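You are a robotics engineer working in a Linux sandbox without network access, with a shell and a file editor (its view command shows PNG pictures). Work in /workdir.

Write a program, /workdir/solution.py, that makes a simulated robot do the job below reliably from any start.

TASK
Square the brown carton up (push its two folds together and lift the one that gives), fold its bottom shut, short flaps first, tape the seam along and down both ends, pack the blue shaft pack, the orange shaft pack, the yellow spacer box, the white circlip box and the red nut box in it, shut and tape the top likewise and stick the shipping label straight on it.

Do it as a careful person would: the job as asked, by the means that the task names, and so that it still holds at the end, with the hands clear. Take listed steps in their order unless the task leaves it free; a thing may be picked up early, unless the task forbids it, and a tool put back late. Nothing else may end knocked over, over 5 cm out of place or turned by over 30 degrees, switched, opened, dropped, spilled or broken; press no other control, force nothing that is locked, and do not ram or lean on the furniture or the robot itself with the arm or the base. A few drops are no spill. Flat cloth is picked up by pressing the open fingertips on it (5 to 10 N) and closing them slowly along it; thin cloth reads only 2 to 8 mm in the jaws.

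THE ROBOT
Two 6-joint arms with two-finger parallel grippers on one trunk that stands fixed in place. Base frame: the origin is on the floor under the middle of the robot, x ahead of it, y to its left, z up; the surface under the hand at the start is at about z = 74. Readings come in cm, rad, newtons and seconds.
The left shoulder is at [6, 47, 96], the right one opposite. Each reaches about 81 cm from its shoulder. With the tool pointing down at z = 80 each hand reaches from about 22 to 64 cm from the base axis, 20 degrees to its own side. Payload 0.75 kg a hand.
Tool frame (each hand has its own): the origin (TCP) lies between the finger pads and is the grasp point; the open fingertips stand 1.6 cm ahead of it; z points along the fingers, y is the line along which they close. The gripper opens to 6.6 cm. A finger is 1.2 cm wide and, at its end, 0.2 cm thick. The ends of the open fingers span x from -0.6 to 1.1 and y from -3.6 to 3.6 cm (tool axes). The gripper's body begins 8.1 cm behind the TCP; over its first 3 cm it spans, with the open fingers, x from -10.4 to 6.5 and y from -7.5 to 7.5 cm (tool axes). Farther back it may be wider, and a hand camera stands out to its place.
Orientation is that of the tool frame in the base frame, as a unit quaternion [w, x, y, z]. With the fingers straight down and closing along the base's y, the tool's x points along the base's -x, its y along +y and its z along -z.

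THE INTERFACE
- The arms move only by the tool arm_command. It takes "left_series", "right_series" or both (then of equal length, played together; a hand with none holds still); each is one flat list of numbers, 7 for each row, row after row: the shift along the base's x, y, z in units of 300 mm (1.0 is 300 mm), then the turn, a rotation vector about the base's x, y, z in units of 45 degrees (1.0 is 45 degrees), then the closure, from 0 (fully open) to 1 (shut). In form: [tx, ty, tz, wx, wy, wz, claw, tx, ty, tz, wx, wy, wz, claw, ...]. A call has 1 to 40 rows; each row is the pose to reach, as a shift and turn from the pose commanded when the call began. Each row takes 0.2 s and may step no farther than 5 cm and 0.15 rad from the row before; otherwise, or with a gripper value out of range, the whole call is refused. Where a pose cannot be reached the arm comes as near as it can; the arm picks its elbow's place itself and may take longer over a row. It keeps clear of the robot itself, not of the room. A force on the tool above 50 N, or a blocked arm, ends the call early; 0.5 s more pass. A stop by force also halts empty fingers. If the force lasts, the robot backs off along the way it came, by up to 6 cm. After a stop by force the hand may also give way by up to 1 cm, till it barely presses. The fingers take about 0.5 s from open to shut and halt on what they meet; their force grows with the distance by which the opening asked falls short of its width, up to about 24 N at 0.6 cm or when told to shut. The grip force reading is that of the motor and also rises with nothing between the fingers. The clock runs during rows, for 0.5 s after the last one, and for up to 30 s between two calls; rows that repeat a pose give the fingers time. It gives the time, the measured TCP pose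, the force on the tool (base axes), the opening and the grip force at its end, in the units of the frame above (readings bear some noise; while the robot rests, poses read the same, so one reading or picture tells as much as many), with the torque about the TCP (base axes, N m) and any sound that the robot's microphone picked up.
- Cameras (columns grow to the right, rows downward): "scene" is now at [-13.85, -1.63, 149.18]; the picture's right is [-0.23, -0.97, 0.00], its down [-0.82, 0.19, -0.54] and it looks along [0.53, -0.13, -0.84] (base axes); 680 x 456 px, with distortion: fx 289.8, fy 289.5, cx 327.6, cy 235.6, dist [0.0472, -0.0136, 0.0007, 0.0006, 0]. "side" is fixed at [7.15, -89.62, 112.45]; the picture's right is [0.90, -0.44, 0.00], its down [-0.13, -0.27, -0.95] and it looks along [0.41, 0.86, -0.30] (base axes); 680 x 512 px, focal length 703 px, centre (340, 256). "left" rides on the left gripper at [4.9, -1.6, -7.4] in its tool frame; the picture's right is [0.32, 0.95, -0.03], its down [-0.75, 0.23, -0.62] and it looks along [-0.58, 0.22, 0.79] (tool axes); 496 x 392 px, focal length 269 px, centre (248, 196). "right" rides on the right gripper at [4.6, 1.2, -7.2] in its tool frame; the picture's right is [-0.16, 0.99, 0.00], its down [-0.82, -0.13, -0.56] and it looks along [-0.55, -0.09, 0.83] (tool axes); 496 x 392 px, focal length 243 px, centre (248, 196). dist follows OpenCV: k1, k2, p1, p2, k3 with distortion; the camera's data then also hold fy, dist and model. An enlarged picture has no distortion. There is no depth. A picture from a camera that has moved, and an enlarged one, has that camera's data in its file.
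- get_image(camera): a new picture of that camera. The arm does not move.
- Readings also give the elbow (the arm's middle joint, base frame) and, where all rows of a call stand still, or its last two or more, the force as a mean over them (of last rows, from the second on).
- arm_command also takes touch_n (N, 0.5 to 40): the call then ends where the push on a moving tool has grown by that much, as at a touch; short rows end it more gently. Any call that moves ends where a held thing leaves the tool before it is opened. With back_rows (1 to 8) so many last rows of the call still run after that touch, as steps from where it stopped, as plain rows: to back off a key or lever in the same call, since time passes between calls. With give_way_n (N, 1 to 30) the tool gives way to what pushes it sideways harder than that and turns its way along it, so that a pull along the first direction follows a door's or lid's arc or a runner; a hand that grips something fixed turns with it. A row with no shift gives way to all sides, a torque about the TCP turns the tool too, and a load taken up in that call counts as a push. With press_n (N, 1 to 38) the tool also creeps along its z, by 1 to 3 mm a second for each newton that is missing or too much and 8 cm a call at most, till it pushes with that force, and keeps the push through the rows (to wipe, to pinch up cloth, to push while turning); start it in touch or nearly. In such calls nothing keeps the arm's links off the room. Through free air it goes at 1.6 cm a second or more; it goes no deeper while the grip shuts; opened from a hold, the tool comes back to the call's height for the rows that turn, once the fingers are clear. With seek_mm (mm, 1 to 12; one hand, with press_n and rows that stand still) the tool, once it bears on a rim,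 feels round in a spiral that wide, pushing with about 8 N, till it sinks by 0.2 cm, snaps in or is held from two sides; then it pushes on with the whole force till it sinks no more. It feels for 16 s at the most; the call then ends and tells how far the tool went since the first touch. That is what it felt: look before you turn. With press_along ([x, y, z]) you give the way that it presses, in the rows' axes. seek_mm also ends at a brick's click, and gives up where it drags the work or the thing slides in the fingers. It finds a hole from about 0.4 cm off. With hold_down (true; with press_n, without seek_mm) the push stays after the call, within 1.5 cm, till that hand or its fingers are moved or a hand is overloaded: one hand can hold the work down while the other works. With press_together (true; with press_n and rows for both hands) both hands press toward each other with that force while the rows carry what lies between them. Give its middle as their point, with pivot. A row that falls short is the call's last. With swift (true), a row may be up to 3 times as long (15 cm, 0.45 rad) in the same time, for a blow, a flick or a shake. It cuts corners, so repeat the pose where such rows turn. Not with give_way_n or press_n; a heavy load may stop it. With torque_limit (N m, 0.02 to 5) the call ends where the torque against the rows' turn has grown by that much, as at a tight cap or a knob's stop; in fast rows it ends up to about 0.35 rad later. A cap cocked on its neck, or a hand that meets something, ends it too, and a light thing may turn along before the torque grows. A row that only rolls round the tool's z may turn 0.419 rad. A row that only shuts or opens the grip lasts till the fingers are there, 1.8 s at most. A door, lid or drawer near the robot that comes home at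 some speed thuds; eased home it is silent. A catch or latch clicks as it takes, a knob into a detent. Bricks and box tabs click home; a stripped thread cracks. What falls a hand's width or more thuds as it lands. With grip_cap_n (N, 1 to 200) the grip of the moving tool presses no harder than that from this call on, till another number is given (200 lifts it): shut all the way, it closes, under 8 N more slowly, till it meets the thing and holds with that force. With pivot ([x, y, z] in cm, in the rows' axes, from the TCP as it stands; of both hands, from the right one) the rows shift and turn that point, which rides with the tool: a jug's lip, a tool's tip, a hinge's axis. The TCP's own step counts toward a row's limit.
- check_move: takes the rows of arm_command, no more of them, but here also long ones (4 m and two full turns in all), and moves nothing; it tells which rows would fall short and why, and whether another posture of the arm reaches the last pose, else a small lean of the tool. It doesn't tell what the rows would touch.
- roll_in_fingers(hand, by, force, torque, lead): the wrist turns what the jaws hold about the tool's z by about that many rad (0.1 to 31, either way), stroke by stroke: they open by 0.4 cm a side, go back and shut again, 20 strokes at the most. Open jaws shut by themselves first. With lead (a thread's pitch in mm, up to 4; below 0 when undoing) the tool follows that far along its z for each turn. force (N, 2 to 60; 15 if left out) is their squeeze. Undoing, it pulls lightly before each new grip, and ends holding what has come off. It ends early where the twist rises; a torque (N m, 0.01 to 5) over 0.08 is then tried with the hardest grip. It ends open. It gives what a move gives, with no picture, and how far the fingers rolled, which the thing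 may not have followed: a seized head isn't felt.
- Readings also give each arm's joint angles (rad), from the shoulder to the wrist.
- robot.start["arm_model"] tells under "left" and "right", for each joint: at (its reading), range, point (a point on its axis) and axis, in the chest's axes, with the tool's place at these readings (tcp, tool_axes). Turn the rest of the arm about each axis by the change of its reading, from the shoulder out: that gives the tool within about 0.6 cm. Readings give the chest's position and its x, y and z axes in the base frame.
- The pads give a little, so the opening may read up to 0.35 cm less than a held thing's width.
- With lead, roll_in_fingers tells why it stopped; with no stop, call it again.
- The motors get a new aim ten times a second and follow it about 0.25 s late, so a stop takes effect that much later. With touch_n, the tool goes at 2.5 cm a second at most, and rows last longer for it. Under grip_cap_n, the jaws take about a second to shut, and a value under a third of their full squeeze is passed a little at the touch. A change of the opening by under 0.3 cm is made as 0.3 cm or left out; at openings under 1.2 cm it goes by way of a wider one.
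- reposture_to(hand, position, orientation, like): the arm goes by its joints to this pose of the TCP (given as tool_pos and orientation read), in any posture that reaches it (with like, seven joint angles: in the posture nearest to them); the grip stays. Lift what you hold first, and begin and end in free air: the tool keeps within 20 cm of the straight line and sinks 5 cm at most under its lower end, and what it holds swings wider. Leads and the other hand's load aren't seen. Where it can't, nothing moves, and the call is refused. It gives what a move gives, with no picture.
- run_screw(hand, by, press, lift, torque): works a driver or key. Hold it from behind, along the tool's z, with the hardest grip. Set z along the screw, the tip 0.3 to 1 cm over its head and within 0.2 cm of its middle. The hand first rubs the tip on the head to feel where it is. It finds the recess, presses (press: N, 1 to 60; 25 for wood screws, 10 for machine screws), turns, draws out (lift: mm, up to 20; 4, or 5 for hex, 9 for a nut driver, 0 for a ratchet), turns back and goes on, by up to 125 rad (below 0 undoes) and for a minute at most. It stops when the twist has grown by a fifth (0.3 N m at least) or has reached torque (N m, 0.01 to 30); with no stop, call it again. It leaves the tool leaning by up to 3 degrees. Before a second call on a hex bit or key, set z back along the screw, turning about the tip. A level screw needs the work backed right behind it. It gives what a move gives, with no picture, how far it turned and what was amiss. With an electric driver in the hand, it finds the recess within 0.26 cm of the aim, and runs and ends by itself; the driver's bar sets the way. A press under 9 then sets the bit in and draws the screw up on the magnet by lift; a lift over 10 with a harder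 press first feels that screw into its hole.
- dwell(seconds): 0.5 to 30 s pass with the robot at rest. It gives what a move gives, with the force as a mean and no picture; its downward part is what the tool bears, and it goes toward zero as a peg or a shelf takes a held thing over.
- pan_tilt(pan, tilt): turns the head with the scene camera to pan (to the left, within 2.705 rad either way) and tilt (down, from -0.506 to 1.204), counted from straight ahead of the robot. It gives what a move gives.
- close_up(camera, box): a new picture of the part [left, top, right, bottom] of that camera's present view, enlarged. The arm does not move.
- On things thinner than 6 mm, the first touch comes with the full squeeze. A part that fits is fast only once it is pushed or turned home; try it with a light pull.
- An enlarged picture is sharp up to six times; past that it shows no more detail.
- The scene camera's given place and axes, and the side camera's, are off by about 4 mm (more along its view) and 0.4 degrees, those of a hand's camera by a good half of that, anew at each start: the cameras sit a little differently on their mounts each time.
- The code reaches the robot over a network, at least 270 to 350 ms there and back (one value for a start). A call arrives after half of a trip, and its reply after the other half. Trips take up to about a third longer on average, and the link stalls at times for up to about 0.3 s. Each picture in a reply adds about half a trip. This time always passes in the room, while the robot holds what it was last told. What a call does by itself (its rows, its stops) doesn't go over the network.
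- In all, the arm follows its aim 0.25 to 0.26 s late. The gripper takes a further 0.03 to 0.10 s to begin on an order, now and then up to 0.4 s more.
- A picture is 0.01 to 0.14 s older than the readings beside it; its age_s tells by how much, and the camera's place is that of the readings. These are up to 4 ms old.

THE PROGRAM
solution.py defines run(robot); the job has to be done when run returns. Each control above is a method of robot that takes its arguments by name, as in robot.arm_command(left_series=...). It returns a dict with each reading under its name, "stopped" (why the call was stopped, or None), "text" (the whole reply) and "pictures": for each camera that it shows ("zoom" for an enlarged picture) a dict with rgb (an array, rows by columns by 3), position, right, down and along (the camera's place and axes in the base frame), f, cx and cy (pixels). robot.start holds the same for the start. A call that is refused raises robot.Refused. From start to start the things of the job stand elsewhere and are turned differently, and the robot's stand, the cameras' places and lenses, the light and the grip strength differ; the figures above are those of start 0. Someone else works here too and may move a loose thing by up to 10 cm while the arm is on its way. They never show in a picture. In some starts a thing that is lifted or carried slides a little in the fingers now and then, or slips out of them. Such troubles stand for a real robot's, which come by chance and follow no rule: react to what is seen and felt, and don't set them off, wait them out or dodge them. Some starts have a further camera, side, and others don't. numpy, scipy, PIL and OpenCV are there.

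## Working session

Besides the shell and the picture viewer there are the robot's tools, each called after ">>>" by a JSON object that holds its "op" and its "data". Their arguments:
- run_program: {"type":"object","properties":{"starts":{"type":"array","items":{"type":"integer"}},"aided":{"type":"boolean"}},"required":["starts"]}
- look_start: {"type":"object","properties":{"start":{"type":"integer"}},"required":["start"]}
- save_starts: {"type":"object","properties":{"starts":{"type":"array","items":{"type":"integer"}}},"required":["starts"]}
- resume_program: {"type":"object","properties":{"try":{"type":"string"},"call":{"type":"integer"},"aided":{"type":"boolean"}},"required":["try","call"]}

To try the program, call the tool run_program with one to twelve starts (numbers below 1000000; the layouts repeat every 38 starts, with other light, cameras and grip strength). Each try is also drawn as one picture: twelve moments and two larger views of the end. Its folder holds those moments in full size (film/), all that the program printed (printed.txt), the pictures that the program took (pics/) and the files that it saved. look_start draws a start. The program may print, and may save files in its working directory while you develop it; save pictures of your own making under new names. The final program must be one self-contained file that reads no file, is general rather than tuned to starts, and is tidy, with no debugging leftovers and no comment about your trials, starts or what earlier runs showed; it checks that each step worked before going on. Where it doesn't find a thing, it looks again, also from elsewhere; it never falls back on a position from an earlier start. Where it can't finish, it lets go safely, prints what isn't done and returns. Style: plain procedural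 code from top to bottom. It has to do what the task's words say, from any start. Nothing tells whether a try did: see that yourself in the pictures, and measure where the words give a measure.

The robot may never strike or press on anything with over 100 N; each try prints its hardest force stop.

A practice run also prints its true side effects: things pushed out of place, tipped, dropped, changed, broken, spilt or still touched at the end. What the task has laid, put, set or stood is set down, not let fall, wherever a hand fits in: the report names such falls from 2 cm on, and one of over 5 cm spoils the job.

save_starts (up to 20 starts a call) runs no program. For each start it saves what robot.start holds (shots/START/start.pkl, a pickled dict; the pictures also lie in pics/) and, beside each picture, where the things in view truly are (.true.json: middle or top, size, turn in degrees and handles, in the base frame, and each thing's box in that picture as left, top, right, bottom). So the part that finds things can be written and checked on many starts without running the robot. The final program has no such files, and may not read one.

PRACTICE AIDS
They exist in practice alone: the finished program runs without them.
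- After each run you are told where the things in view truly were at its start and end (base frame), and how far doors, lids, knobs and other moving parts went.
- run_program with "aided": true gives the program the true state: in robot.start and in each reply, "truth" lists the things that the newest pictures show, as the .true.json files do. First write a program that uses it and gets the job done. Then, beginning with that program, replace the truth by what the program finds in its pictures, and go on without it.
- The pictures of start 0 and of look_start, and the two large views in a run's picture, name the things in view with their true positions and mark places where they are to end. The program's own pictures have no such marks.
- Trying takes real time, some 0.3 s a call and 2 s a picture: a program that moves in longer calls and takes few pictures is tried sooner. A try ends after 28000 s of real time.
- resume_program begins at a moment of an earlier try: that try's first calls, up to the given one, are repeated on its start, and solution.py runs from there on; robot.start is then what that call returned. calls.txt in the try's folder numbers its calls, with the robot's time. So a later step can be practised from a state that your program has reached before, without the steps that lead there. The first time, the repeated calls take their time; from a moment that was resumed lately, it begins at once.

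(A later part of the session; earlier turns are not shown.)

```bash
cd /workdir && cat prog/b_look.py prog/c_outline.py prog/e_calibrate.py
```

```text
# ------------------------------------------------------------------ cameras

def as_view(picture, camera):
    """A picture with its camera's place and axes (columns: right, down, along) as reported."""
    return {"rgb": np.ascontiguousarray(picture["rgb"], np.uint8), "camera": camera,
            "place": np.array(picture["position"], float),
            "axes": np.array([picture["right"], picture["down"], picture["along"]], float).T,
            "focal": np.array([picture["f"], picture.get("fy", picture["f"])], float),
            "centre": np.array([picture["cx"], picture["cy"]], float) - 0.5,
            "dist": picture.get("dist", [0] * 5), "joints": {hand: joints_now(hand) for hand in HANDS},
            "openings": {hand: float(reading(hand, "width")) for hand in HANDS}}


def camera_pose(view, correction=None):
    """Where a view's camera is, and its axes, by the calibration."""
    hand = view["camera"]
    if hand in HANDS:
        tip, axes = arm_points(hand, view["joints"][hand])[:2]
        read_tip, read_axes = arm_points(hand, view["joints"][hand], AS_BUILT)[:2]
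        return tip + axes @ read_axes.T @ (view["place"] - read_tip), axes @ read_axes.T @ view["axes"]
    correction = world["camera"] if correction is None else correction
    return view["place"] + correction[:3], matrix_of(correction[3:]) @ view["axes"]


def project(view, points, pose=None):
    """Pixels (column, row) of points, and their depths."""
    place, axes = pose or camera_pose(view)
    local = (points - place) @ axes
    depth = np.maximum(local[..., 2], 0.5)
    x, y = local[..., 0] / depth, local[..., 1] / depth
    k1, k2, p1, p2, k3 = view["dist"]
    r2 = np.minimum(x * x + y * y, 2.5)
    radial = 1 + r2 * (k1 + r2 * (k2 + r2 * k3))
    bent = np.stack([x * radial + 2 * p1 * x * y + p2 * (r2 + 2 * x * x), y * radial + p1 * (r2 + 2 * y * y) + 2 * p2 * x * y], -1)
    return bent * view["focal"] + view["centre"], depth


def look(camera):
    view = as_view(ask("get_image", camera=camera)["pictures"][camera], camera)
    if camera == "scene":
        world["overview"] = dict(view, rgb=None, shape=view["rgb"].shape)
    return view


def look_closely(points, border):
    """An enlarged scene picture that takes in the points and a border round them."""
    overview = world["overview"]
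    size = np.array(overview["shape"][1::-1], float)
    pixels, depths = project(overview, np.reshape(points, (-1, 3)))
    span = np.ptp(pixels, axis=0) + 2 * border * overview["focal"] / depths.min()
    span = size * np.clip((span / size).max(), 1 / 6, 1)
    corner = np.clip((pixels.min(0) + pixels.max(0) - span) / 2, 0, size - span)
    box = [int(round(value)) for value in (*corner, *(corner + span))]
    return as_view(ask("close_up", camera="scene", box=box)["pictures"]["zoom"], "scene")
# ------------------------------------------------------------------ outlines in pictures

# Hue range and the ranges of saturation to try, both of log(red / green) and log(green / blue).
COLOURS = {"brown": (25, 80, [(0.17, 1.2), (0.2, 0.68)]), "blue": (-170, -100, [(0.25, 2), (0.38, 2)]),
           "orange": (22, 60, [(0.45, 2), (0.62, 2)]), "yellow": (62, 100, [(0.4, 2), (0.62, 2)]),
           "red": (-25, 27, [(0.3, 2), (0.45, 2)])}


def colour_logs(view, blur=0.8):
    """Logarithms of the colours, with the camera's colour cast taken out."""
    logs = np.log(cv2.GaussianBlur(view["rgb"].astype(np.float32), (0, 0), blur) + 8)
    if view["camera"] not in world["casts"]:
        pale = logs[(np.ptp(logs, axis=2) < 0.3) & (logs.max(2) < 5.5)]
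        pale = pale[pale.mean(1) > np.percentile(pale.mean(1), 95) - 0.8]
        world["casts"][view["camera"]] = np.median(pale - pale.mean(1, keepdims=True), 0)
    return logs - world["casts"][view["camera"]]


def colour_masks(view, colour):
    """Several masks, from generous to strict, of what has this colour."""
    logs = colour_logs(view)
    warm, yellow = logs[..., 0] - logs[..., 1], logs[..., 1] - logs[..., 2]
    hue, saturation, light = np.degrees(np.arctan2(yellow, warm)), np.hypot(warm, yellow), logs.mean(2)
    if colour == "white":
        brightest = np.percentile(light, 99.7)
        masks = [(saturation < 0.25) & (light > brightest - less) for less in (0.62, 0.5, 0.4, 0.31, 0.23, 0.16, 0.1)]
    else:
        low, high, ranges = COLOURS[colour]
        masks = [(hue > low) & (hue < high) & (saturation > least) & (saturation < most) for least, most in ranges]
    return [cv2.medianBlur(mask.astype(np.uint8), 3) for mask in masks]


def pixels_per_cm(view, point):
    return view["focal"][0] / project(view, np.asarray(point))[1]


def point_at(view, pixel, height):
    """Where the line of sight through a pixel of an undistorted picture comes to this height."""
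    place, axes = camera_pose(view)
    ray = axes @ np.append((pixel - view["centre"]) / view["focal"], 1)
    return place + ray * (height - place[2]) / min(ray[2], -1e-3)


def silhouette(view, parts):
    """Mask of a shape that is given as a list of convex parts, each by its corners."""
    mask = np.zeros(view["rgb"].shape[:2], np.uint8)
    for part in parts:
        cv2.fillConvexPoly(mask, cv2.convexHull(np.int32(16 * project(view, part)[0].clip(-9999, 9999))), 1, shift=4)
    return mask


def hidden_part(view, screens=()):
    """Mask of the picture's rim and of what the robot and the given convex parts may cover."""
    platform = [np.array([[x, y, 83.5] for x in (8, 18) for y in (-62, 62)])] * (view["camera"] == "scene")
    hidden = cv2.dilate(silhouette(view, [*screens, *platform]), np.ones((9, 9), np.uint8))
    cv2.rectangle(hidden, (0, 0), hidden.shape[::-1], 1, 6)
    for hand in HANDS:
        middles, radii = arm_balls(hand, view["joints"][hand][None], view["openings"][hand], loaded=False)
        upper_arm = np.linspace(shoulder(hand), arm_points(hand, view["joints"][hand])[3], 6)
        pixels, depths = project(view, np.vstack([middles[0], upper_arm]))
        for pixel, depth, radius in zip(pixels, depths, 1.15 * np.r_[radii, [5] * 6] + 0.4):
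            if depth > 1.3 * radius:
                cv2.circle(hidden, np.int32(pixel).tolist(), int(radius * view["focal"][0] / depth), 1, -1)
    return hidden > 0


def outline_gaps(view, pose, parts, pixels):
    """How many pixels outside a shape's outline each of the pixels lies."""
    gaps = []
    for part in parts:
        corners = project(view, part, pose)[0]
        corners = corners[cv2.convexHull(corners.astype(np.float32), returnPoints=False)[:, 0]]
        normals = unit((np.roll(corners, -1, 0) - corners) @ [[0, -1], [1, 0]] + 1e-12)
        gaps.append((pixels @ normals.T - (corners * normals).sum(1)).max(1))
    return np.min(gaps, 0)


def edge_pixels(mask, hidden):
    """The visible pixels on a mask's outer edges, and their outward directions."""
    contours = cv2.findContours(mask, cv2.RETR_EXTERNAL, cv2.CHAIN_APPROX_NONE)[0]
    contours = [contour for contour in contours if len(contour) > 20]
    filled = cv2.GaussianBlur(cv2.drawContours(np.zeros(mask.shape, np.float32), contours, -1, 1, -1), (0, 0), 1.5)
    pixels = np.vstack([np.zeros((0, 2), int)] + [contour[:, 0] for contour in contours])
    columns, rows = pixels[~hidden[pixels[:, 1], pixels[:, 0]]].T
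    outward = unit(1e-9 - np.stack(np.gradient(filled)[::-1], -1)[rows, columns])
    return np.column_stack([columns, rows]) + outward / 2, outward


def fit_outline(view, edges, hidden, shape, guesses, spread):
    """Fits shape(numbers) to edges, from the best of the guesses on, which hold to about spread.

    Gives the numbers, the share of the shape's visible outline that the edges confirm, and that share of its whole outline.
    """
    pose, middle = camera_pose(view), np.vstack(shape(guesses[0])).mean(0)
    scale = pixels_per_cm(view, middle)
    pixels, outward = (part[::max(1, int(0.2 * scale))] for part in edges)

    def matching(numbers, reach):
        gaps, beyond = outline_gaps(view, pose, shape(numbers), np.vstack([pixels, pixels + outward])).reshape(2, -1)
        return pixels[(np.abs(gaps) < reach * scale + 1) & (beyond - gaps > 0.8)]

    def misfit(steps, near, reach):
        gaps = outline_gaps(view, pose, shape(guess + steps * spread), near) / (0.3 * reach * scale)
        return np.r_[np.sign(gaps) * np.sqrt(np.log1p(gaps ** 2)), steps]

    guess = np.array(max(guesses, key=lambda numbers: len(matching(numbers, 1.5))), float)
    steps = np.zeros(len(guess))
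    for reach in (3.0, 1.0, 0.4):
        steps = least_squares(misfit, steps, args=(matching(guess + steps * spread, reach), reach), max_nfev=12, ftol=1e-3).x
    numbers = guess + steps * spread
    own = silhouette(view, shape(numbers))
    whole, visible = (edge_pixels(own, part)[0] for part in (np.zeros_like(hidden), hidden))
    confirmed = (cKDTree(edges[0]).query(visible)[0] < 0.17 * scale + 1).sum()
    return numbers, confirmed / (len(visible) + 1), confirmed / (len(whole) + 1)
# ------------------------------------------------------------------ calibration

FINGER_END = np.array([[0.09 + 0.47 * i, 3.37 + 0.09 * j, 0] for i in (-1, 1) for j in (-1, 1)])
FINGER_SHAPE = np.vstack([FINGER_END, [[-0.9, 3.3, -3], [0.5, 3.3, -3], [-1.55, 4.8, -3], [1.2, 4.8, -3]]])
ARM_SPREAD = np.r_[np.radians([0.8, 0.35, 0.35, 2.5, 2, 2]), 0.55, 0.3, 0.12, np.radians([0.25, 0.25])]
CAMERA_SPREAD = np.r_[0.35, 0.35, 0.45, np.radians([0.35, 0.35, 0.35])]


def showing_postures(hand, overview, count):
    """Postures that show the fingertips to the scene camera against something light, and that tell most about the arm."""
    chance, n = np.random.default_rng(count), 4000
    tips = chance.uniform([24, -22, 9], [60, 60, 28], (n, 3)) * [1, SIDE[hand], 1] + world["table"] * Z
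    sight = unit(tips - overview["place"])
    z = unit(chance.normal(size=(n, 3)) - 0.7 * Z)
    y = unit(np.cross(z, 0.5 * chance.normal(size=(n, 3)) - sight))
    options = postures_for(hand, tips, np.stack([np.cross(y, z), y, z], -1))
    joints = options[np.arange(n), np.abs(options[..., 3]).argmin(1)]
    light = cv2.erode(cv2.blur(overview["rgb"].max(2), (3, 3)), np.ones((15, 15), np.uint8))
    pixels = project(overview, tips + 3.3 * np.array([y, -y]))[0].astype(np.float32)
    backdrop = cv2.remap(light, pixels, None, cv2.INTER_NEAREST).min(0)
    middles, radii = arm_balls(hand, joints, FULL_OPENING)
    body = (middles - tips[:, None])[:, 2 * len(FINGER_BALLS):]
    aside = length(body - np.minimum(body @ sight[..., None], 0) * sight[:, None]) - radii[2 * len(FINGER_BALLS):]
    usable = ((joint_margin(joints) > 0.2) & (np.abs((z * sight).sum(1)) < 0.6) & (np.abs((y * sight).sum(1)) < 0.55)
              & (z[:, 2] < 0.1) & (backdrop > 0.8 * np.percentile(backdrop, 70)) & (aside.min(1) > 4.5))
    usable[usable] = clearance(hand, joints[usable], FULL_OPENING) > 5
    joints, across = joints[usable], np.eye(3) - sight[usable, :, None] * sight[usable, None]

    def as_seen(calibration):
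        points, axes = arm_points(hand, joints, calibration)[:2]
        return (across @ (points[..., None] + axes[..., 1:2] * [3.3, -3.3])).reshape(len(joints), 6)

    rates = np.stack([as_seen(change) - as_seen(AS_BUILT) for change in np.diag(ARM_SPREAD)], -1) / 0.07
    lessons, known, chosen = np.swapaxes(rates, 1, 2) @ rates, np.eye(len(ARM_SPREAD)), []
    for _ in range(count):
        gains = np.linalg.slogdet(known + lessons)[1]
        gains[chosen] = 0
        chosen.append(gains.argmax())
        known += lessons[chosen[-1]]
    return list(joints[chosen])


def fingertip_sights(hand):
    """Pictures the fingers open and shut. Gives planes through the camera that touch the open fingertips: (joints, finger, normal)."""
    views = {arms[hand]["opening"] > 3: look_closely(pose_sent(hand)[0], 7)}
    set_jaws(0 if True in views else FULL_OPENING, [hand])
    views[arms[hand]["opening"] > 3] = look_closely(pose_sent(hand)[0], 7)
    view = views[True]
    change = colour_logs(view).max(2) - colour_logs(views[False]).max(2)
    dark = cv2.medianBlur(np.uint8(change - np.median(change) < -0.22), 3) > 0
    tip, axes = arm_points(hand, view["joints"][hand])[:2]
    scale, centre = pixels_per_cm(view, tip), project(view, tip)[0]
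    reach = int(6 * scale)
    window = dict(view, rgb=np.zeros((2 * reach + 1,) * 2), centre=view["centre"] - centre + reach)
    fingers = silhouette(window, [tip + FINGER_SHAPE * [1, finger, 1] @ axes.T for finger in (-1, 1)]).astype(np.float32)
    ring = cv2.dilate(fingers, np.ones((int(1.4 * scale),) * 2, np.uint8)) - fingers
    grid = np.moveaxis(np.indices(dark.shape)[::-1], 0, -1)
    match = cv2.filter2D(dark.astype(np.float32), -1, fingers / fingers.sum() - ring / ring.sum()) * (length(grid - centre) < 4 * scale)
    dev_view("tips" + hand, view, dark=np.packbits(dark), match=match.max())  # dev
    if match.max() < 0.45:
        return []
    sights = []
    for finger in (-1, 1):
        end, root = project(view, tip + np.array([[0, 3.3 * finger, 0], [0, 3.45 * finger, -1]]) @ axes.T)[0]
        around = length(grid - (end + grid.reshape(-1, 2)[match.argmax()] - centre)) < 1.2 * scale
        patches = cv2.connectedComponents(np.uint8(dark & around))[1]
        pixels = grid[(patches > 0) & (np.bincount(patches.ravel())[patches] > 30)]
        for angle in (-45, 45) if len(pixels) else ():
            normal = turn(Z, angle)[:2, :2] @ unit(end - root)
            farthest = ((pixels - view["centre"]) @ normal).max() + 0.5
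            sights.append((view["joints"][hand], finger, unit(np.append(normal * view["focal"], -farthest))))
    return sights


def fit_calibration(overview, sights):
    """Sets the calibration of the arms and the scene camera from the sights; gives for each hand how many of them it explains."""
    spread = np.r_[ARM_SPREAD, ARM_SPREAD, CAMERA_SPREAD]
    columns = {hand: [np.array(column) for column in zip(*sights[hand])] for hand in HANDS if sights[hand]}

    def misses(steps):
        arms["left"]["calibration"], arms["right"]["calibration"], world["camera"] = np.split(steps * spread, [11, 22])
        place, camera_axes = camera_pose(overview)
        found = {}
        for hand, (joints, fingers, normals) in columns.items():
            tips, axes = arm_points(hand, joints)[:2]
            corners = tips[:, None] + (FINGER_END * (X + Z + fingers[:, None, None] * Y)) @ np.swapaxes(axes, 1, 2)
            found[hand] = ((corners - place) @ camera_axes * normals[:, None]).sum(-1).max(1)
        return found

    def misfit(steps, tolerance):
        off = np.concatenate([[], *misses(steps).values()]) / tolerance
        return np.r_[2 * np.sign(off) * np.sqrt(np.log1p(off ** 2)), steps]

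    steps = np.zeros(len(spread))
    for tolerance in (0.5, 0.12):
        steps = least_squares(misfit, steps, args=(tolerance,)).x
    left_over = misses(steps)
    note("calibration", {h: (len(e), np.median(np.abs(e)) * 10, int((np.abs(e) > 0.15).sum())) for h, e in left_over.items()}, steps.round(1))  # dev
    return {hand: (np.abs(left_over.get(hand, [])) < 0.15).sum() for hand in HANDS}


def calibrate():
    """Finds where the fingertips truly are for given joint readings, as the scene camera sees them."""
    overview = look("scene")
    sights, explained = {hand: [] for hand in HANDS}, dict.fromkeys(HANDS, 0)
    for count in (12, 6, 7):
        for hand in (hand for hand in HANDS if explained[hand] < 38):
            postures = showing_postures(hand, overview, count)
            while postures:
                postures.sort(key=lambda joints: -np.abs(joints - arms[hand]["joints"]).max())
                travel_to_posture(hand, postures.pop(), arms[hand]["opening"])
                sights[hand] += fingertip_sights(hand)
            park(hand)
        explained = fit_calibration(overview, sights)
        if min(explained.values()) >= 38:
            return
    raise Trouble("the scene camera does not make out the fingertips")


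def feel_table():
    """Finds the table's height by a light touch on the flat carton, beside its left fold."""
    middle, axes, half = find(CARTON)
    spot, fingers = middle - 19.5 * axes[:, 0] + 0.7 * Z, tool(lean(axes[:, 0], 40), x=-Z)
    travel("left", [(spot + 6 * Z, fingers, 0), (spot - 2 * Z, fingers, 0)])
    move(left=[(spot + 1.5 * Z, fingers, 0)])
    for depth in (0.6, 1.1, 1.6, 2.1):
        move(step=0.5, hold=1, left=[(spot - depth * Z, fingers, 0)])
        height = pose_now("left")[0][2]
        show("touch", ["left"])  # dev
        if height > spot[2] - depth + 0.55:
            world.update({"table": height - 1.45, "table felt": True})
            note("table", world["table"], "by size", middle[2] - half[2])  # dev
            move(left=[(spot + 8 * Z, fingers, 0)])
            park("left")
            return
    raise Trouble("the carton is not felt where it is seen")


def survey():
    """Finds all things roughly, calibrates clear of them, and then finds them exactly."""
    solids["back of the table"] = [([102, 0, 90], np.eye(3), [25, 100, 25])]
    names = (CARTON, LABEL, GUN, *PACKS, *sorted(BOXES, key=lambda name: "white" in name))
    views = look_around()
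    for name in names:
        if not searched_out(name, views):
            find(name)
    calibrate()
    feel_table()
    for name in names:
        find(name)
    world["homes"] = dict(things)
```

```bash
cd /workdir && cat prog/f_square.py prog/g_carry.py prog/h_shut.py
```

```text
# ------------------------------------------------------------------ squaring the carton

END, FLANK = HALF_LENGTH + BOARD / 2, HALF_WIDTH + BOARD / 2   # from the carton's middle to its walls
CARTON_HALF = np.array([HALF_LENGTH + BOARD, HALF_WIDTH + BOARD, HINGE_HEIGHTS[0] + BOARD / 2])
AT_WORK = (CARTON, *HANDS)                                     # what hands that work on the carton may come near


def fit_carton(blocks, guesses, spread):
    """Fits blocks(numbers) to a new picture of the carton. The numbers begin with x, y and yaw."""
    def shape(numbers):
        return as_parts(blocks(numbers))

    for border in (5, 14):
        view = look_closely(np.vstack([part for guess in guesses for part in shape(guess)]), border)
        hidden = hidden_part(view)
        numbers, agreement, seen = max((fit_outline(view, edge_pixels(mask, hidden), hidden, shape, guesses, np.array(spread))
                                        for mask in colour_masks(view, "brown")), key=lambda fit: fit[1] * fit[2])
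        dev_view("carton", view, parts=shape(numbers), guesses=guesses)  # dev
        note("carton fit", numbers, agreement, seen); angles()  # dev
        if agreement > 0.7 and seen > 0.3:
            solids[CARTON] = blocks(numbers)
            return numbers
        shifts = [np.pad(shift, (0, len(spread) - 3)) for shift in itertools.product(range(-9, 10, 3), range(-9, 10, 3), (-15, 0, 15))]
        guesses = [guess + shift for guess in guesses[:3] for shift in shifts]
    raise Trouble("the carton is not as expected")


def lying_frame(x, y, yaw, corner_angle, tilt=0.0):
    """Middle and axes of the carton while it lies on a long wall with its left fold at x, y."""
    axes = turn(Z, yaw) @ turn(Y, -tilt) @ turn(X, 90)
    return [x, y, world["table"] + MAT + BOARD] + axes @ (HALF_LENGTH * X + HALF_WIDTH * heading(corner_angle)), axes


def see_lying(fold, u, likely_angles, tilts=(0,)):
    """Gives the lying carton's left fold, its u and the angle at that fold."""
    x, y, yaw, angle, _ = fit_carton(lambda n: carton_blocks(*lying_frame(*n), OPEN, OPEN, n[3]),
                                     [np.array([*fold[:2], yaw_of(u), angle, tilt]) for tilt in tilts for angle in likely_angles],
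                                     [2, 2, 8, 15, 0.3 + max(tilts)])
    things[CARTON] = (*lying_frame(x, y, yaw, angle), CARTON_HALF)
    return np.array([x, y, fold[2]]), heading(yaw), angle


def behind_left_fold(fold, u, up, slant, swivel):
    """The pose in which the left fingertips stand on the mat as a stop for the left fold."""
    toward = turn(Z, swivel) @ u
    return fold - 0.7 * u + (up - 0.5) * Z, tool(lean(toward, slant), x=toward), 0


def right_fold(fold, u, angle):
    c, s = cos_sin(angle)
    return fold + 2 * (HALF_LENGTH + HALF_WIDTH * c) * u + 2 * HALF_WIDTH * s * Z


def against_right_fold(fold, u, angle, up, slant):
    """The pose in which both right fingertips push on the right fold."""
    rise = cos_sin(angle)[1]
    return right_fold(fold, u, angle) + (0.1 + 0.5 * rise) * u + (up - 0.5 * rise) * Z, tool(lean(-u, slant), x=u), 3.3


def astride_right_fold(fold, u, angle, up=0.0, swivel=50.0):
    """The pose with one right fingertip on the upper wall and the other behind the right wall."""
    fingers = turn(Z, -swivel) @ turn(u, -18) @ tool(lean(-u, 33), x=u)
    behind = right_fold(fold, u, angle) + np.interp(angle, [78, 90, 135], [0.4, 0.7, 2.4]) * u + (up - 1.5) * Z
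    return behind + FULL_OPENING / 2 * fingers[:, 1], fingers, FULL_OPENING


def left_stop_choice(fold, u):
    options = sorted(itertools.product((20, 16, 25, 30, 36), (0, 20, -20, 40)), key=lambda pair: abs(pair[0] - 20) + abs(pair[1]) / 2)
    return most_room("left", options, lambda *turned: [behind_left_fold(fold + way * u, u, up, *turned) for way, up in ((-3, 6), (-1, 0), (1, 0))],
                     (*AT_WORK, "table"))


def right_slant_choice(fold, u, angle):
    return most_room("right", [(33,), (29,), (38,), (25,)], lambda slant: [against_right_fold(fold + 1.5 * u, u, angle, up, slant) for up in (6, 0)]
                     + [astride_right_fold(fold, u, *row) for row in ((65, 0.6, 0), (86,), (135,), (90, 5))], (*AT_WORK, "table"))


def raise_fold(fold, u, angle, height, force):
    """Pushes the folds together and lifts the right one upright. Gives the left fold's new place, or None if it did not give.

    The carton opens only if the right fingertips push close to the crease; height is how far above it they aim.
    """
    others = [block for name in solids if name != CARTON for block in solids[name]]
    overhang = np.array([fold + out * (Z - u) + side * np.cross(Z, u) for out in range(12) for side in range(-13, 14, 2)])
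    slide = next((way for way in (0, 2, 4) if gap_to(overhang + way * u, others).min() > 1.5), 6)
    (left_room, turned), (right_room, (slant,)) = left_stop_choice(fold, u), right_slant_choice(fold, u, angle)
    note("roomiest", left_room, turned, right_room, slant, slide)  # dev
    if min(left_room, right_room) < -1:
        raise Trouble("the hands have no room at the carton's folds")

    def left(way, up, back=0.0):
        return behind_left_fold(fold + way * u, u, up, turned[0] + back, turned[1])

    def right(way, up, more=0.0):
        return against_right_fold(fold + way * u, u, angle + more, height + up, slant)

    travel("left", [left(-1, 6), left(0, 0)])
    travel("right", [right(1.5, 6), right(0, 0), astride_right_fold(fold, u, 90)])
    move(left=[left(-1, 2)], right=[right(1.5, 2)])
    if length(see_lying(fold, u, [angle])[0] - fold) > 0.6:
        return None
    move(step=0.6, left=[left(way, 0) for way in (-0.5, 0, 0)], right=[right(way, 0) for way in (1.4, 0.9, -0.1)])
    note("touch", height, pose_now("left")[0][2] - fold[2], pose_now("right")[0][2] - fold[2] - 0.56)  # dev
    exert(left=force * u, right=-force * u)
    note("push", force, pose_now("left")[0][2] - fold[2], pose_now("right")[0][2] - fold[2] - 0.56, [(pose_now(hand)[0] - pose_sent(hand)[0]) @ u * SIDE[hand] for hand in HANDS])  # dev
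    if sum((pose_now(hand)[0] - pose_sent(hand)[0]) @ u * SIDE[hand] for hand in HANDS) < 1.8:
        move(step=0.5, right=[right(0, 0, 14)])
        if see_lying(fold, u, angle + np.array([14, 0, 7, 22]), (0, 5))[2] > angle + 7:
            move(step=1, push={"left": 4 * u, "right": -4 * u}, left=[left(0, 0)], right=[right(0, 0, 22)])
            move(step=1, push={"left": u, "right": -u}, left=[left(0, 0)], right=[right(0, 0, more) for more in np.arange(28, 50 - angle, 6)]
                 + [astride_right_fold(fold, u, rising, 0.7, swivel) for rising, swivel in ((58, 0), (67, 25), (75, 50))])
            move(step=0.3, push={"right": -6 * Z - 2 * u}, right=[astride_right_fold(fold, u, 76)])
            look("scene"); angles("forked"); show()  # dev
            move(step=1, push={"left": 0 * u}, left=[left(-1, 0), left(-1, 1.5, 5), left(0, 4.5, 16)])
            move(step=1, push={"right": -6 * Z}, left=[left(way, 4.5, 16) for way in (0, slide)] + [left(slide - 4, 8, 16)],
                 right=[astride_right_fold(fold + way * u, u, 90) for way in (0, slide)])
            return fold + slide * u
    move(step=0.5, push=dict.fromkeys(HANDS, 0 * u), left=[left(0, 0)], right=[right(0, 0, 3)])
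    move(left=[left(-1, up) for up in (1, 6)], right=[right(1.5, up) for up in (1, 6)])
    return None


def fold_past_upright(fold, u, angle, seconds):
    """The right hand, astride the right fold, leans the carton to the left as far as it goes until the creases have set."""
    move(step=0.8, push={"right": -4 * Z}, right=[astride_right_fold(fold, u, leaning) for leaning in np.linspace(angle, 135, 10)])
    ask("dwell", seconds=seconds)
    see_lying(fold, u, (135,)); show("over", ["right"])  # dev
    move(step=0.8, push={"right": 0 * Z}, right=[astride_right_fold(fold, u, leaning) for leaning in np.linspace(130, 90, 9)])
    move(step=1, right=[astride_right_fold(fold, u, 84, up) for up in (1, 5)])


def square_up():
    """Opens the flat carton, and folds it on past upright until it stays square."""
    middle, axes, _ = find(CARTON)
    fold, u, angle = (middle - 21.5 * axes[:, 0]) * FLAT + (world["table"] + MAT + BOARD) * Z, axes[:, 0], 2.0
    for height, force in zip((-0.15, -0.3, 0.0, -0.45, 0.15) * 2, [15] * 5 + [22] * 5):
        if angle > 65:
            route = [astride_right_fold(fold + way * u, u, angle, up) for way, up in ((1, 5), (1, 0.7), (0, 0))]
            travel("right", route + [astride_right_fold(fold, u, 135)])
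            move(step=1, right=route[1:2])
            move(step=0.3, push={"right": -6 * Z}, right=route[2:])
            fold_past_upright(fold, u, angle, np.clip(3 * (89 - angle), 1, 30))
        else:
            opened = raise_fold(fold, u, angle, height, force if angle < 15 else 4)
            if opened is not None:
                fold, u, angle = see_lying(opened, u, (90, 60, 30))
                park("left")
                fold_past_upright(fold, u, angle, 4)
        for hand in HANDS:
            park(hand)
        fold, u, angle = see_lying(fold, u, (90, 60, 2, 30, 75, 105))
        if angle > 87:
            return
    raise Trouble("the carton does not stay square")
# ------------------------------------------------------------------ carrying the carton

def standing_frame(x, y, yaw):
    """Middle and axes of the standing carton: on its open flaps or, once it is turned over, on its bottom."""
    return np.array([x, y, world["table"] + MAT + (HINGE_HEIGHTS[0] + FLAP if world["lower flaps"] == OPEN else CARTON_HALF[2])]), turn(Z, yaw)


def note_standing(place):
    things[CARTON] = (*standing_frame(*place), CARTON_HALF)
    solids[CARTON] = carton_blocks(*standing_frame(*place), world["upper flaps"], world["lower flaps"])


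def see_standing(*likely_flaps):
    """Looks at the standing carton; gives its middle, u and w, and notes the angles of its upper flaps."""
    middle, axes, _ = things[CARTON]
    numbers = fit_carton(lambda n: carton_blocks(*standing_frame(*n[:3]), np.minimum(n[4:], 92), world["lower flaps"], n[3]),
                         [np.array([*middle[:2], yaw_of(axes[:, 0]), 90, *flaps]) for flaps in likely_flaps or [world["upper flaps"]]],
                         [2, 2, 8, 3 if world["lower flaps"] == OPEN else 0.5, 12, 12, 12, 12])
    things[CARTON] = middle, axes, _ = (*standing_frame(*numbers[:3]), CARTON_HALF)
    world["upper flaps"] = np.minimum(numbers[4:], 90)
    return middle, axes[:, 0], axes[:, 1]


def come_to_carton(plan):
    """Takes hands to the start of the routes that plan() gives as {hand: poses}; anew if the carton was moved meanwhile."""
    for _ in range(4):
        routes, (middle, axes, half) = plan(), things[CARTON]
        for hand in routes:
            travel(hand, routes[hand])
        if axes[2, 2] > 0.5:
            see_standing()
        else:
            see_lying(middle - HALF_LENGTH * axes[:, 0], axes[:, 0], [90])
        if length(corners_of(*things[CARTON]) - corners_of(middle, axes, half)).max() < 0.8:
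            return routes
    raise Trouble("the carton does not keep still")


def along(routes, first, last, **how):
    """Moves the hands along a stretch of {hand: poses}."""
    move(**how, **{hand: poses[first:last] for hand, poses in routes.items()})


def on_short_flap(hand, middle, axes, pitch, splay, back=0.0, opening=0.0):
    """The pose in which a hand pinches the upper short flap on its side, clear of the far flap."""
    flap = turn(Y, -SIDE[hand] * splay)
    fingers = flap @ turn(X, -pitch) @ tool(-Z, x=-Y)
    tip = [-SIDE[hand] * END, np.interp(pitch, [0, 25, 37, 49], [0, 3, 1.8, 0]), HINGE_HEIGHTS[1]] + 4.9 * flap[:, 2]
    return middle + axes @ (tip + back * fingers[:, 2] / fingers[2, 2]), axes @ fingers, opening


def carrying_route(hand, goal, lift, pitch, splay):
    """Poses that come at a short flap, lift the carton, stand it at the goal and leave it."""
    middle, axes, _ = things[CARTON]
    start, tilt = np.array([*middle[:2], yaw_of(axes[:, 0])]), 90 * (axes[2, 2] < 0.5)
    frames = [(middle + lift * Z, axes)]
    for t in np.linspace(0.1, 1, 10):
        place, level = standing_frame(*(start + t * (goal - start)))
        c, s = cos_sin(tilt * (1 - t))
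        frames.append((place + (lift + CARTON_HALF[1] * s + (HINGE_HEIGHTS[0] + FLAP) * (c - 1)) * Z, level @ turn(X, tilt * (1 - t))))
    return ([on_short_flap(hand, middle, axes, pitch, splay, back, 5.8) for back in (4.6, 0)]
            + [on_short_flap(hand, *frame, pitch, splay) for frame in frames + [standing_frame(*goal)]]
            + [on_short_flap(hand, *standing_frame(*goal), angle, splay, back, 4.5) for angle, back in ((pitch, 0), (min(pitch, -10), 5.5))])


def carry_by_flaps(goal, lift=1.5, bearing=0.0):
    """Takes the lying or standing carton by its short flaps and stands it at the goal (x, y, yaw)."""
    best_pitch = 25 if things[CARTON][1][2, 2] < 0.5 else -5
    grips = sorted(itertools.product(range(-29, 50, 6), (10, 16, 4)), key=lambda grip: abs(grip[0] - best_pitch) + 3 * abs(grip[1] - 10))

    def route_of(hand):
        return carrying_route(hand, goal, lift, *roomiest(hand, grips, lambda *grip: carrying_route(hand, goal, lift, *grip), AT_WORK))

    routes = come_to_carton(lambda: {hand: route_of(hand) for hand in HANDS})
    along(routes, 1, 2)
    set_jaws(0, HANDS)
    show("pinch")  # dev
    along(routes, 2, 3, step=0.4, push=dict.fromkeys(HANDS, bearing * Z))
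    along(routes, 3, -3, step=1.5, swing=5)
    show("carried"); look("scene"); angles()  # dev
    along(routes, -3, -2, step=0.4, push=dict.fromkeys(HANDS, 0 * Z))
    along(routes, -2, -1, hold=2)
    along(routes, -1, None)
    note_standing(goal)
# ------------------------------------------------------------------ folding the flaps

def on_carton(tip, fingers, opening, hand="right"):
    """A pose that is given in the carton's own frame; for the left hand, turned by half a turn about the carton's middle."""
    middle, axes, _ = things[CARTON]
    axes = axes @ turn(Z, 180 * (hand == "left"))
    return middle + axes @ tip, axes @ fingers, opening


def with_both(pose, rows, **how):
    """Moves both hands through pose(hand, *row) for each of the rows."""
    move(**how, **{hand: [pose(hand, *row) for row in rows] for hand in HANDS})


def behind_short_flap(hand, angle, back=0.0):
    """A pose with both fingertips on the outside of a short flap."""
    return on_carton([END + back, 0, HINGE_HEIGHTS[1]] + turn(Y, -angle) @ [0.7, 0, 5], tool(lean(-X, 50), x=-Z), 5.6, hand)


def astride_long_flap(hand, roll, opening, up, back=0.0, aside=3.2):
    """A pose with one finger outside a long flap and the other, whose place is given, over the short flap beside it."""
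    fingers = turn(Y, 62) @ turn(Z, -roll) @ tool(-Z, x=X)
    return on_carton([END - 4.3 + back, -aside, HINGE_HEIGHTS[1] + up] + opening / 2 * fingers[:, 1], fingers, opening, hand)


def astride_seam(up, opening, across=0.0, slant=45.0):
    """The left hand's pose with a fingertip over each long flap."""
    return on_carton([-11, across, CARTON_HALF[2] + 0.3 + up], tool(lean(X, slant), x=-X), opening)


def crease_short_flaps():
    """Folds both short flaps in at once, so that the pushes balance. They spring back half way."""
    routes = come_to_carton(lambda: {hand: [behind_short_flap(hand, -20, back) for back in (3, 1)]
                                     + [behind_short_flap(hand, angle) for angle in (0, 22, 45, 70, 90, 110)] for hand in HANDS})
    along(routes, 1, None, step=0.8)
    look("scene"); angles("shorts")  # dev
    with_both(behind_short_flap, [(80,), (45,), (45, 7)], step=1.2)


def draw_long_flaps_over():
    """Each hand holds a short flap down with one finger, and draws a long flap over it with the other."""
    near, _, far, _ = world["upper flaps"]
    see_standing((near, 55, far, 55))
    aside = 4.6 - 6 * np.tan(np.radians(np.clip(min(world["upper flaps"][::2]), -25, 10)))
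    with_both(astride_long_flap, [(20, 6.6, up, back, aside) for up, back in ((4.3, 7.5), (4.3, 2), (3.2, 0))] + [(20, 6.6, -0.8)], step=1.2)
    exert(left=-12 * Z, right=-12 * Z)
    with_both(astride_long_flap, [(35, 6.6, -0.3), (48, 6.6, 0), (62, 6.6, 0.2), (80, 6.6, 0.3)], step=1)
    show("rolled"); look("scene"); angles()  # dev
    with_both(astride_long_flap, [(80, 4.6, 0.3), (80, 2.2, 0.3)], step=0.3, hold=3)
    show("closed")  # dev
    see_standing((65, 90, 65, 90), (30, 90, 30, 90))


def press_long_flaps_down():
    """The left hand takes both long flaps over from above, and presses them shut once the right hand is out."""
    move(step=0.5, hold=1, push={"left": 0 * Z}, left=[astride_long_flap("left", 80, 6.6, 0.4)])
    move(step=1.2, left=[astride_long_flap("left", 80, 6.6, up, back) for up, back in ((0.8, 0), (0.9, 4), (1.2, 8))])
    see_standing((65, 90, 33, 86))
    route = [astride_seam(up, 6.6, across) for up, across in ((10, 3.5), (6, 3), (5.2, 0), (2.6, 0))]
    travel("left", route)
    move(step=0.8, left=route[1:])
    look("scene"); angles("astride")  # dev
    move(step=0.4, hold=1, push={"right": 0 * Z}, right=[astride_long_flap("right", 80, 4.5, 0.3)])
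    move(step=1, right=[astride_long_flap("right", 80, 4.5, up, back) for up, back in ((0.5, 0), (0.7, 4), (1.1, 8))])
    look("scene"); angles("out")  # dev
    move(step=0.6, left=[astride_seam(1, 6.6), astride_seam(0, 5)])
    exert(left=-12 * Z)


def fold_shut():
    """Folds the short flaps in and the long ones over them. The left hand stays and holds these down."""
    see_standing()
    crease_short_flaps()
    draw_long_flaps_over()
    ckpt()  # dev
    press_long_flaps_down()
    park("right")
    see_standing(SHUT, (45, 90, 90, 90), (90, 90, 45, 90))
    show("held", ["left"])  # dev
```

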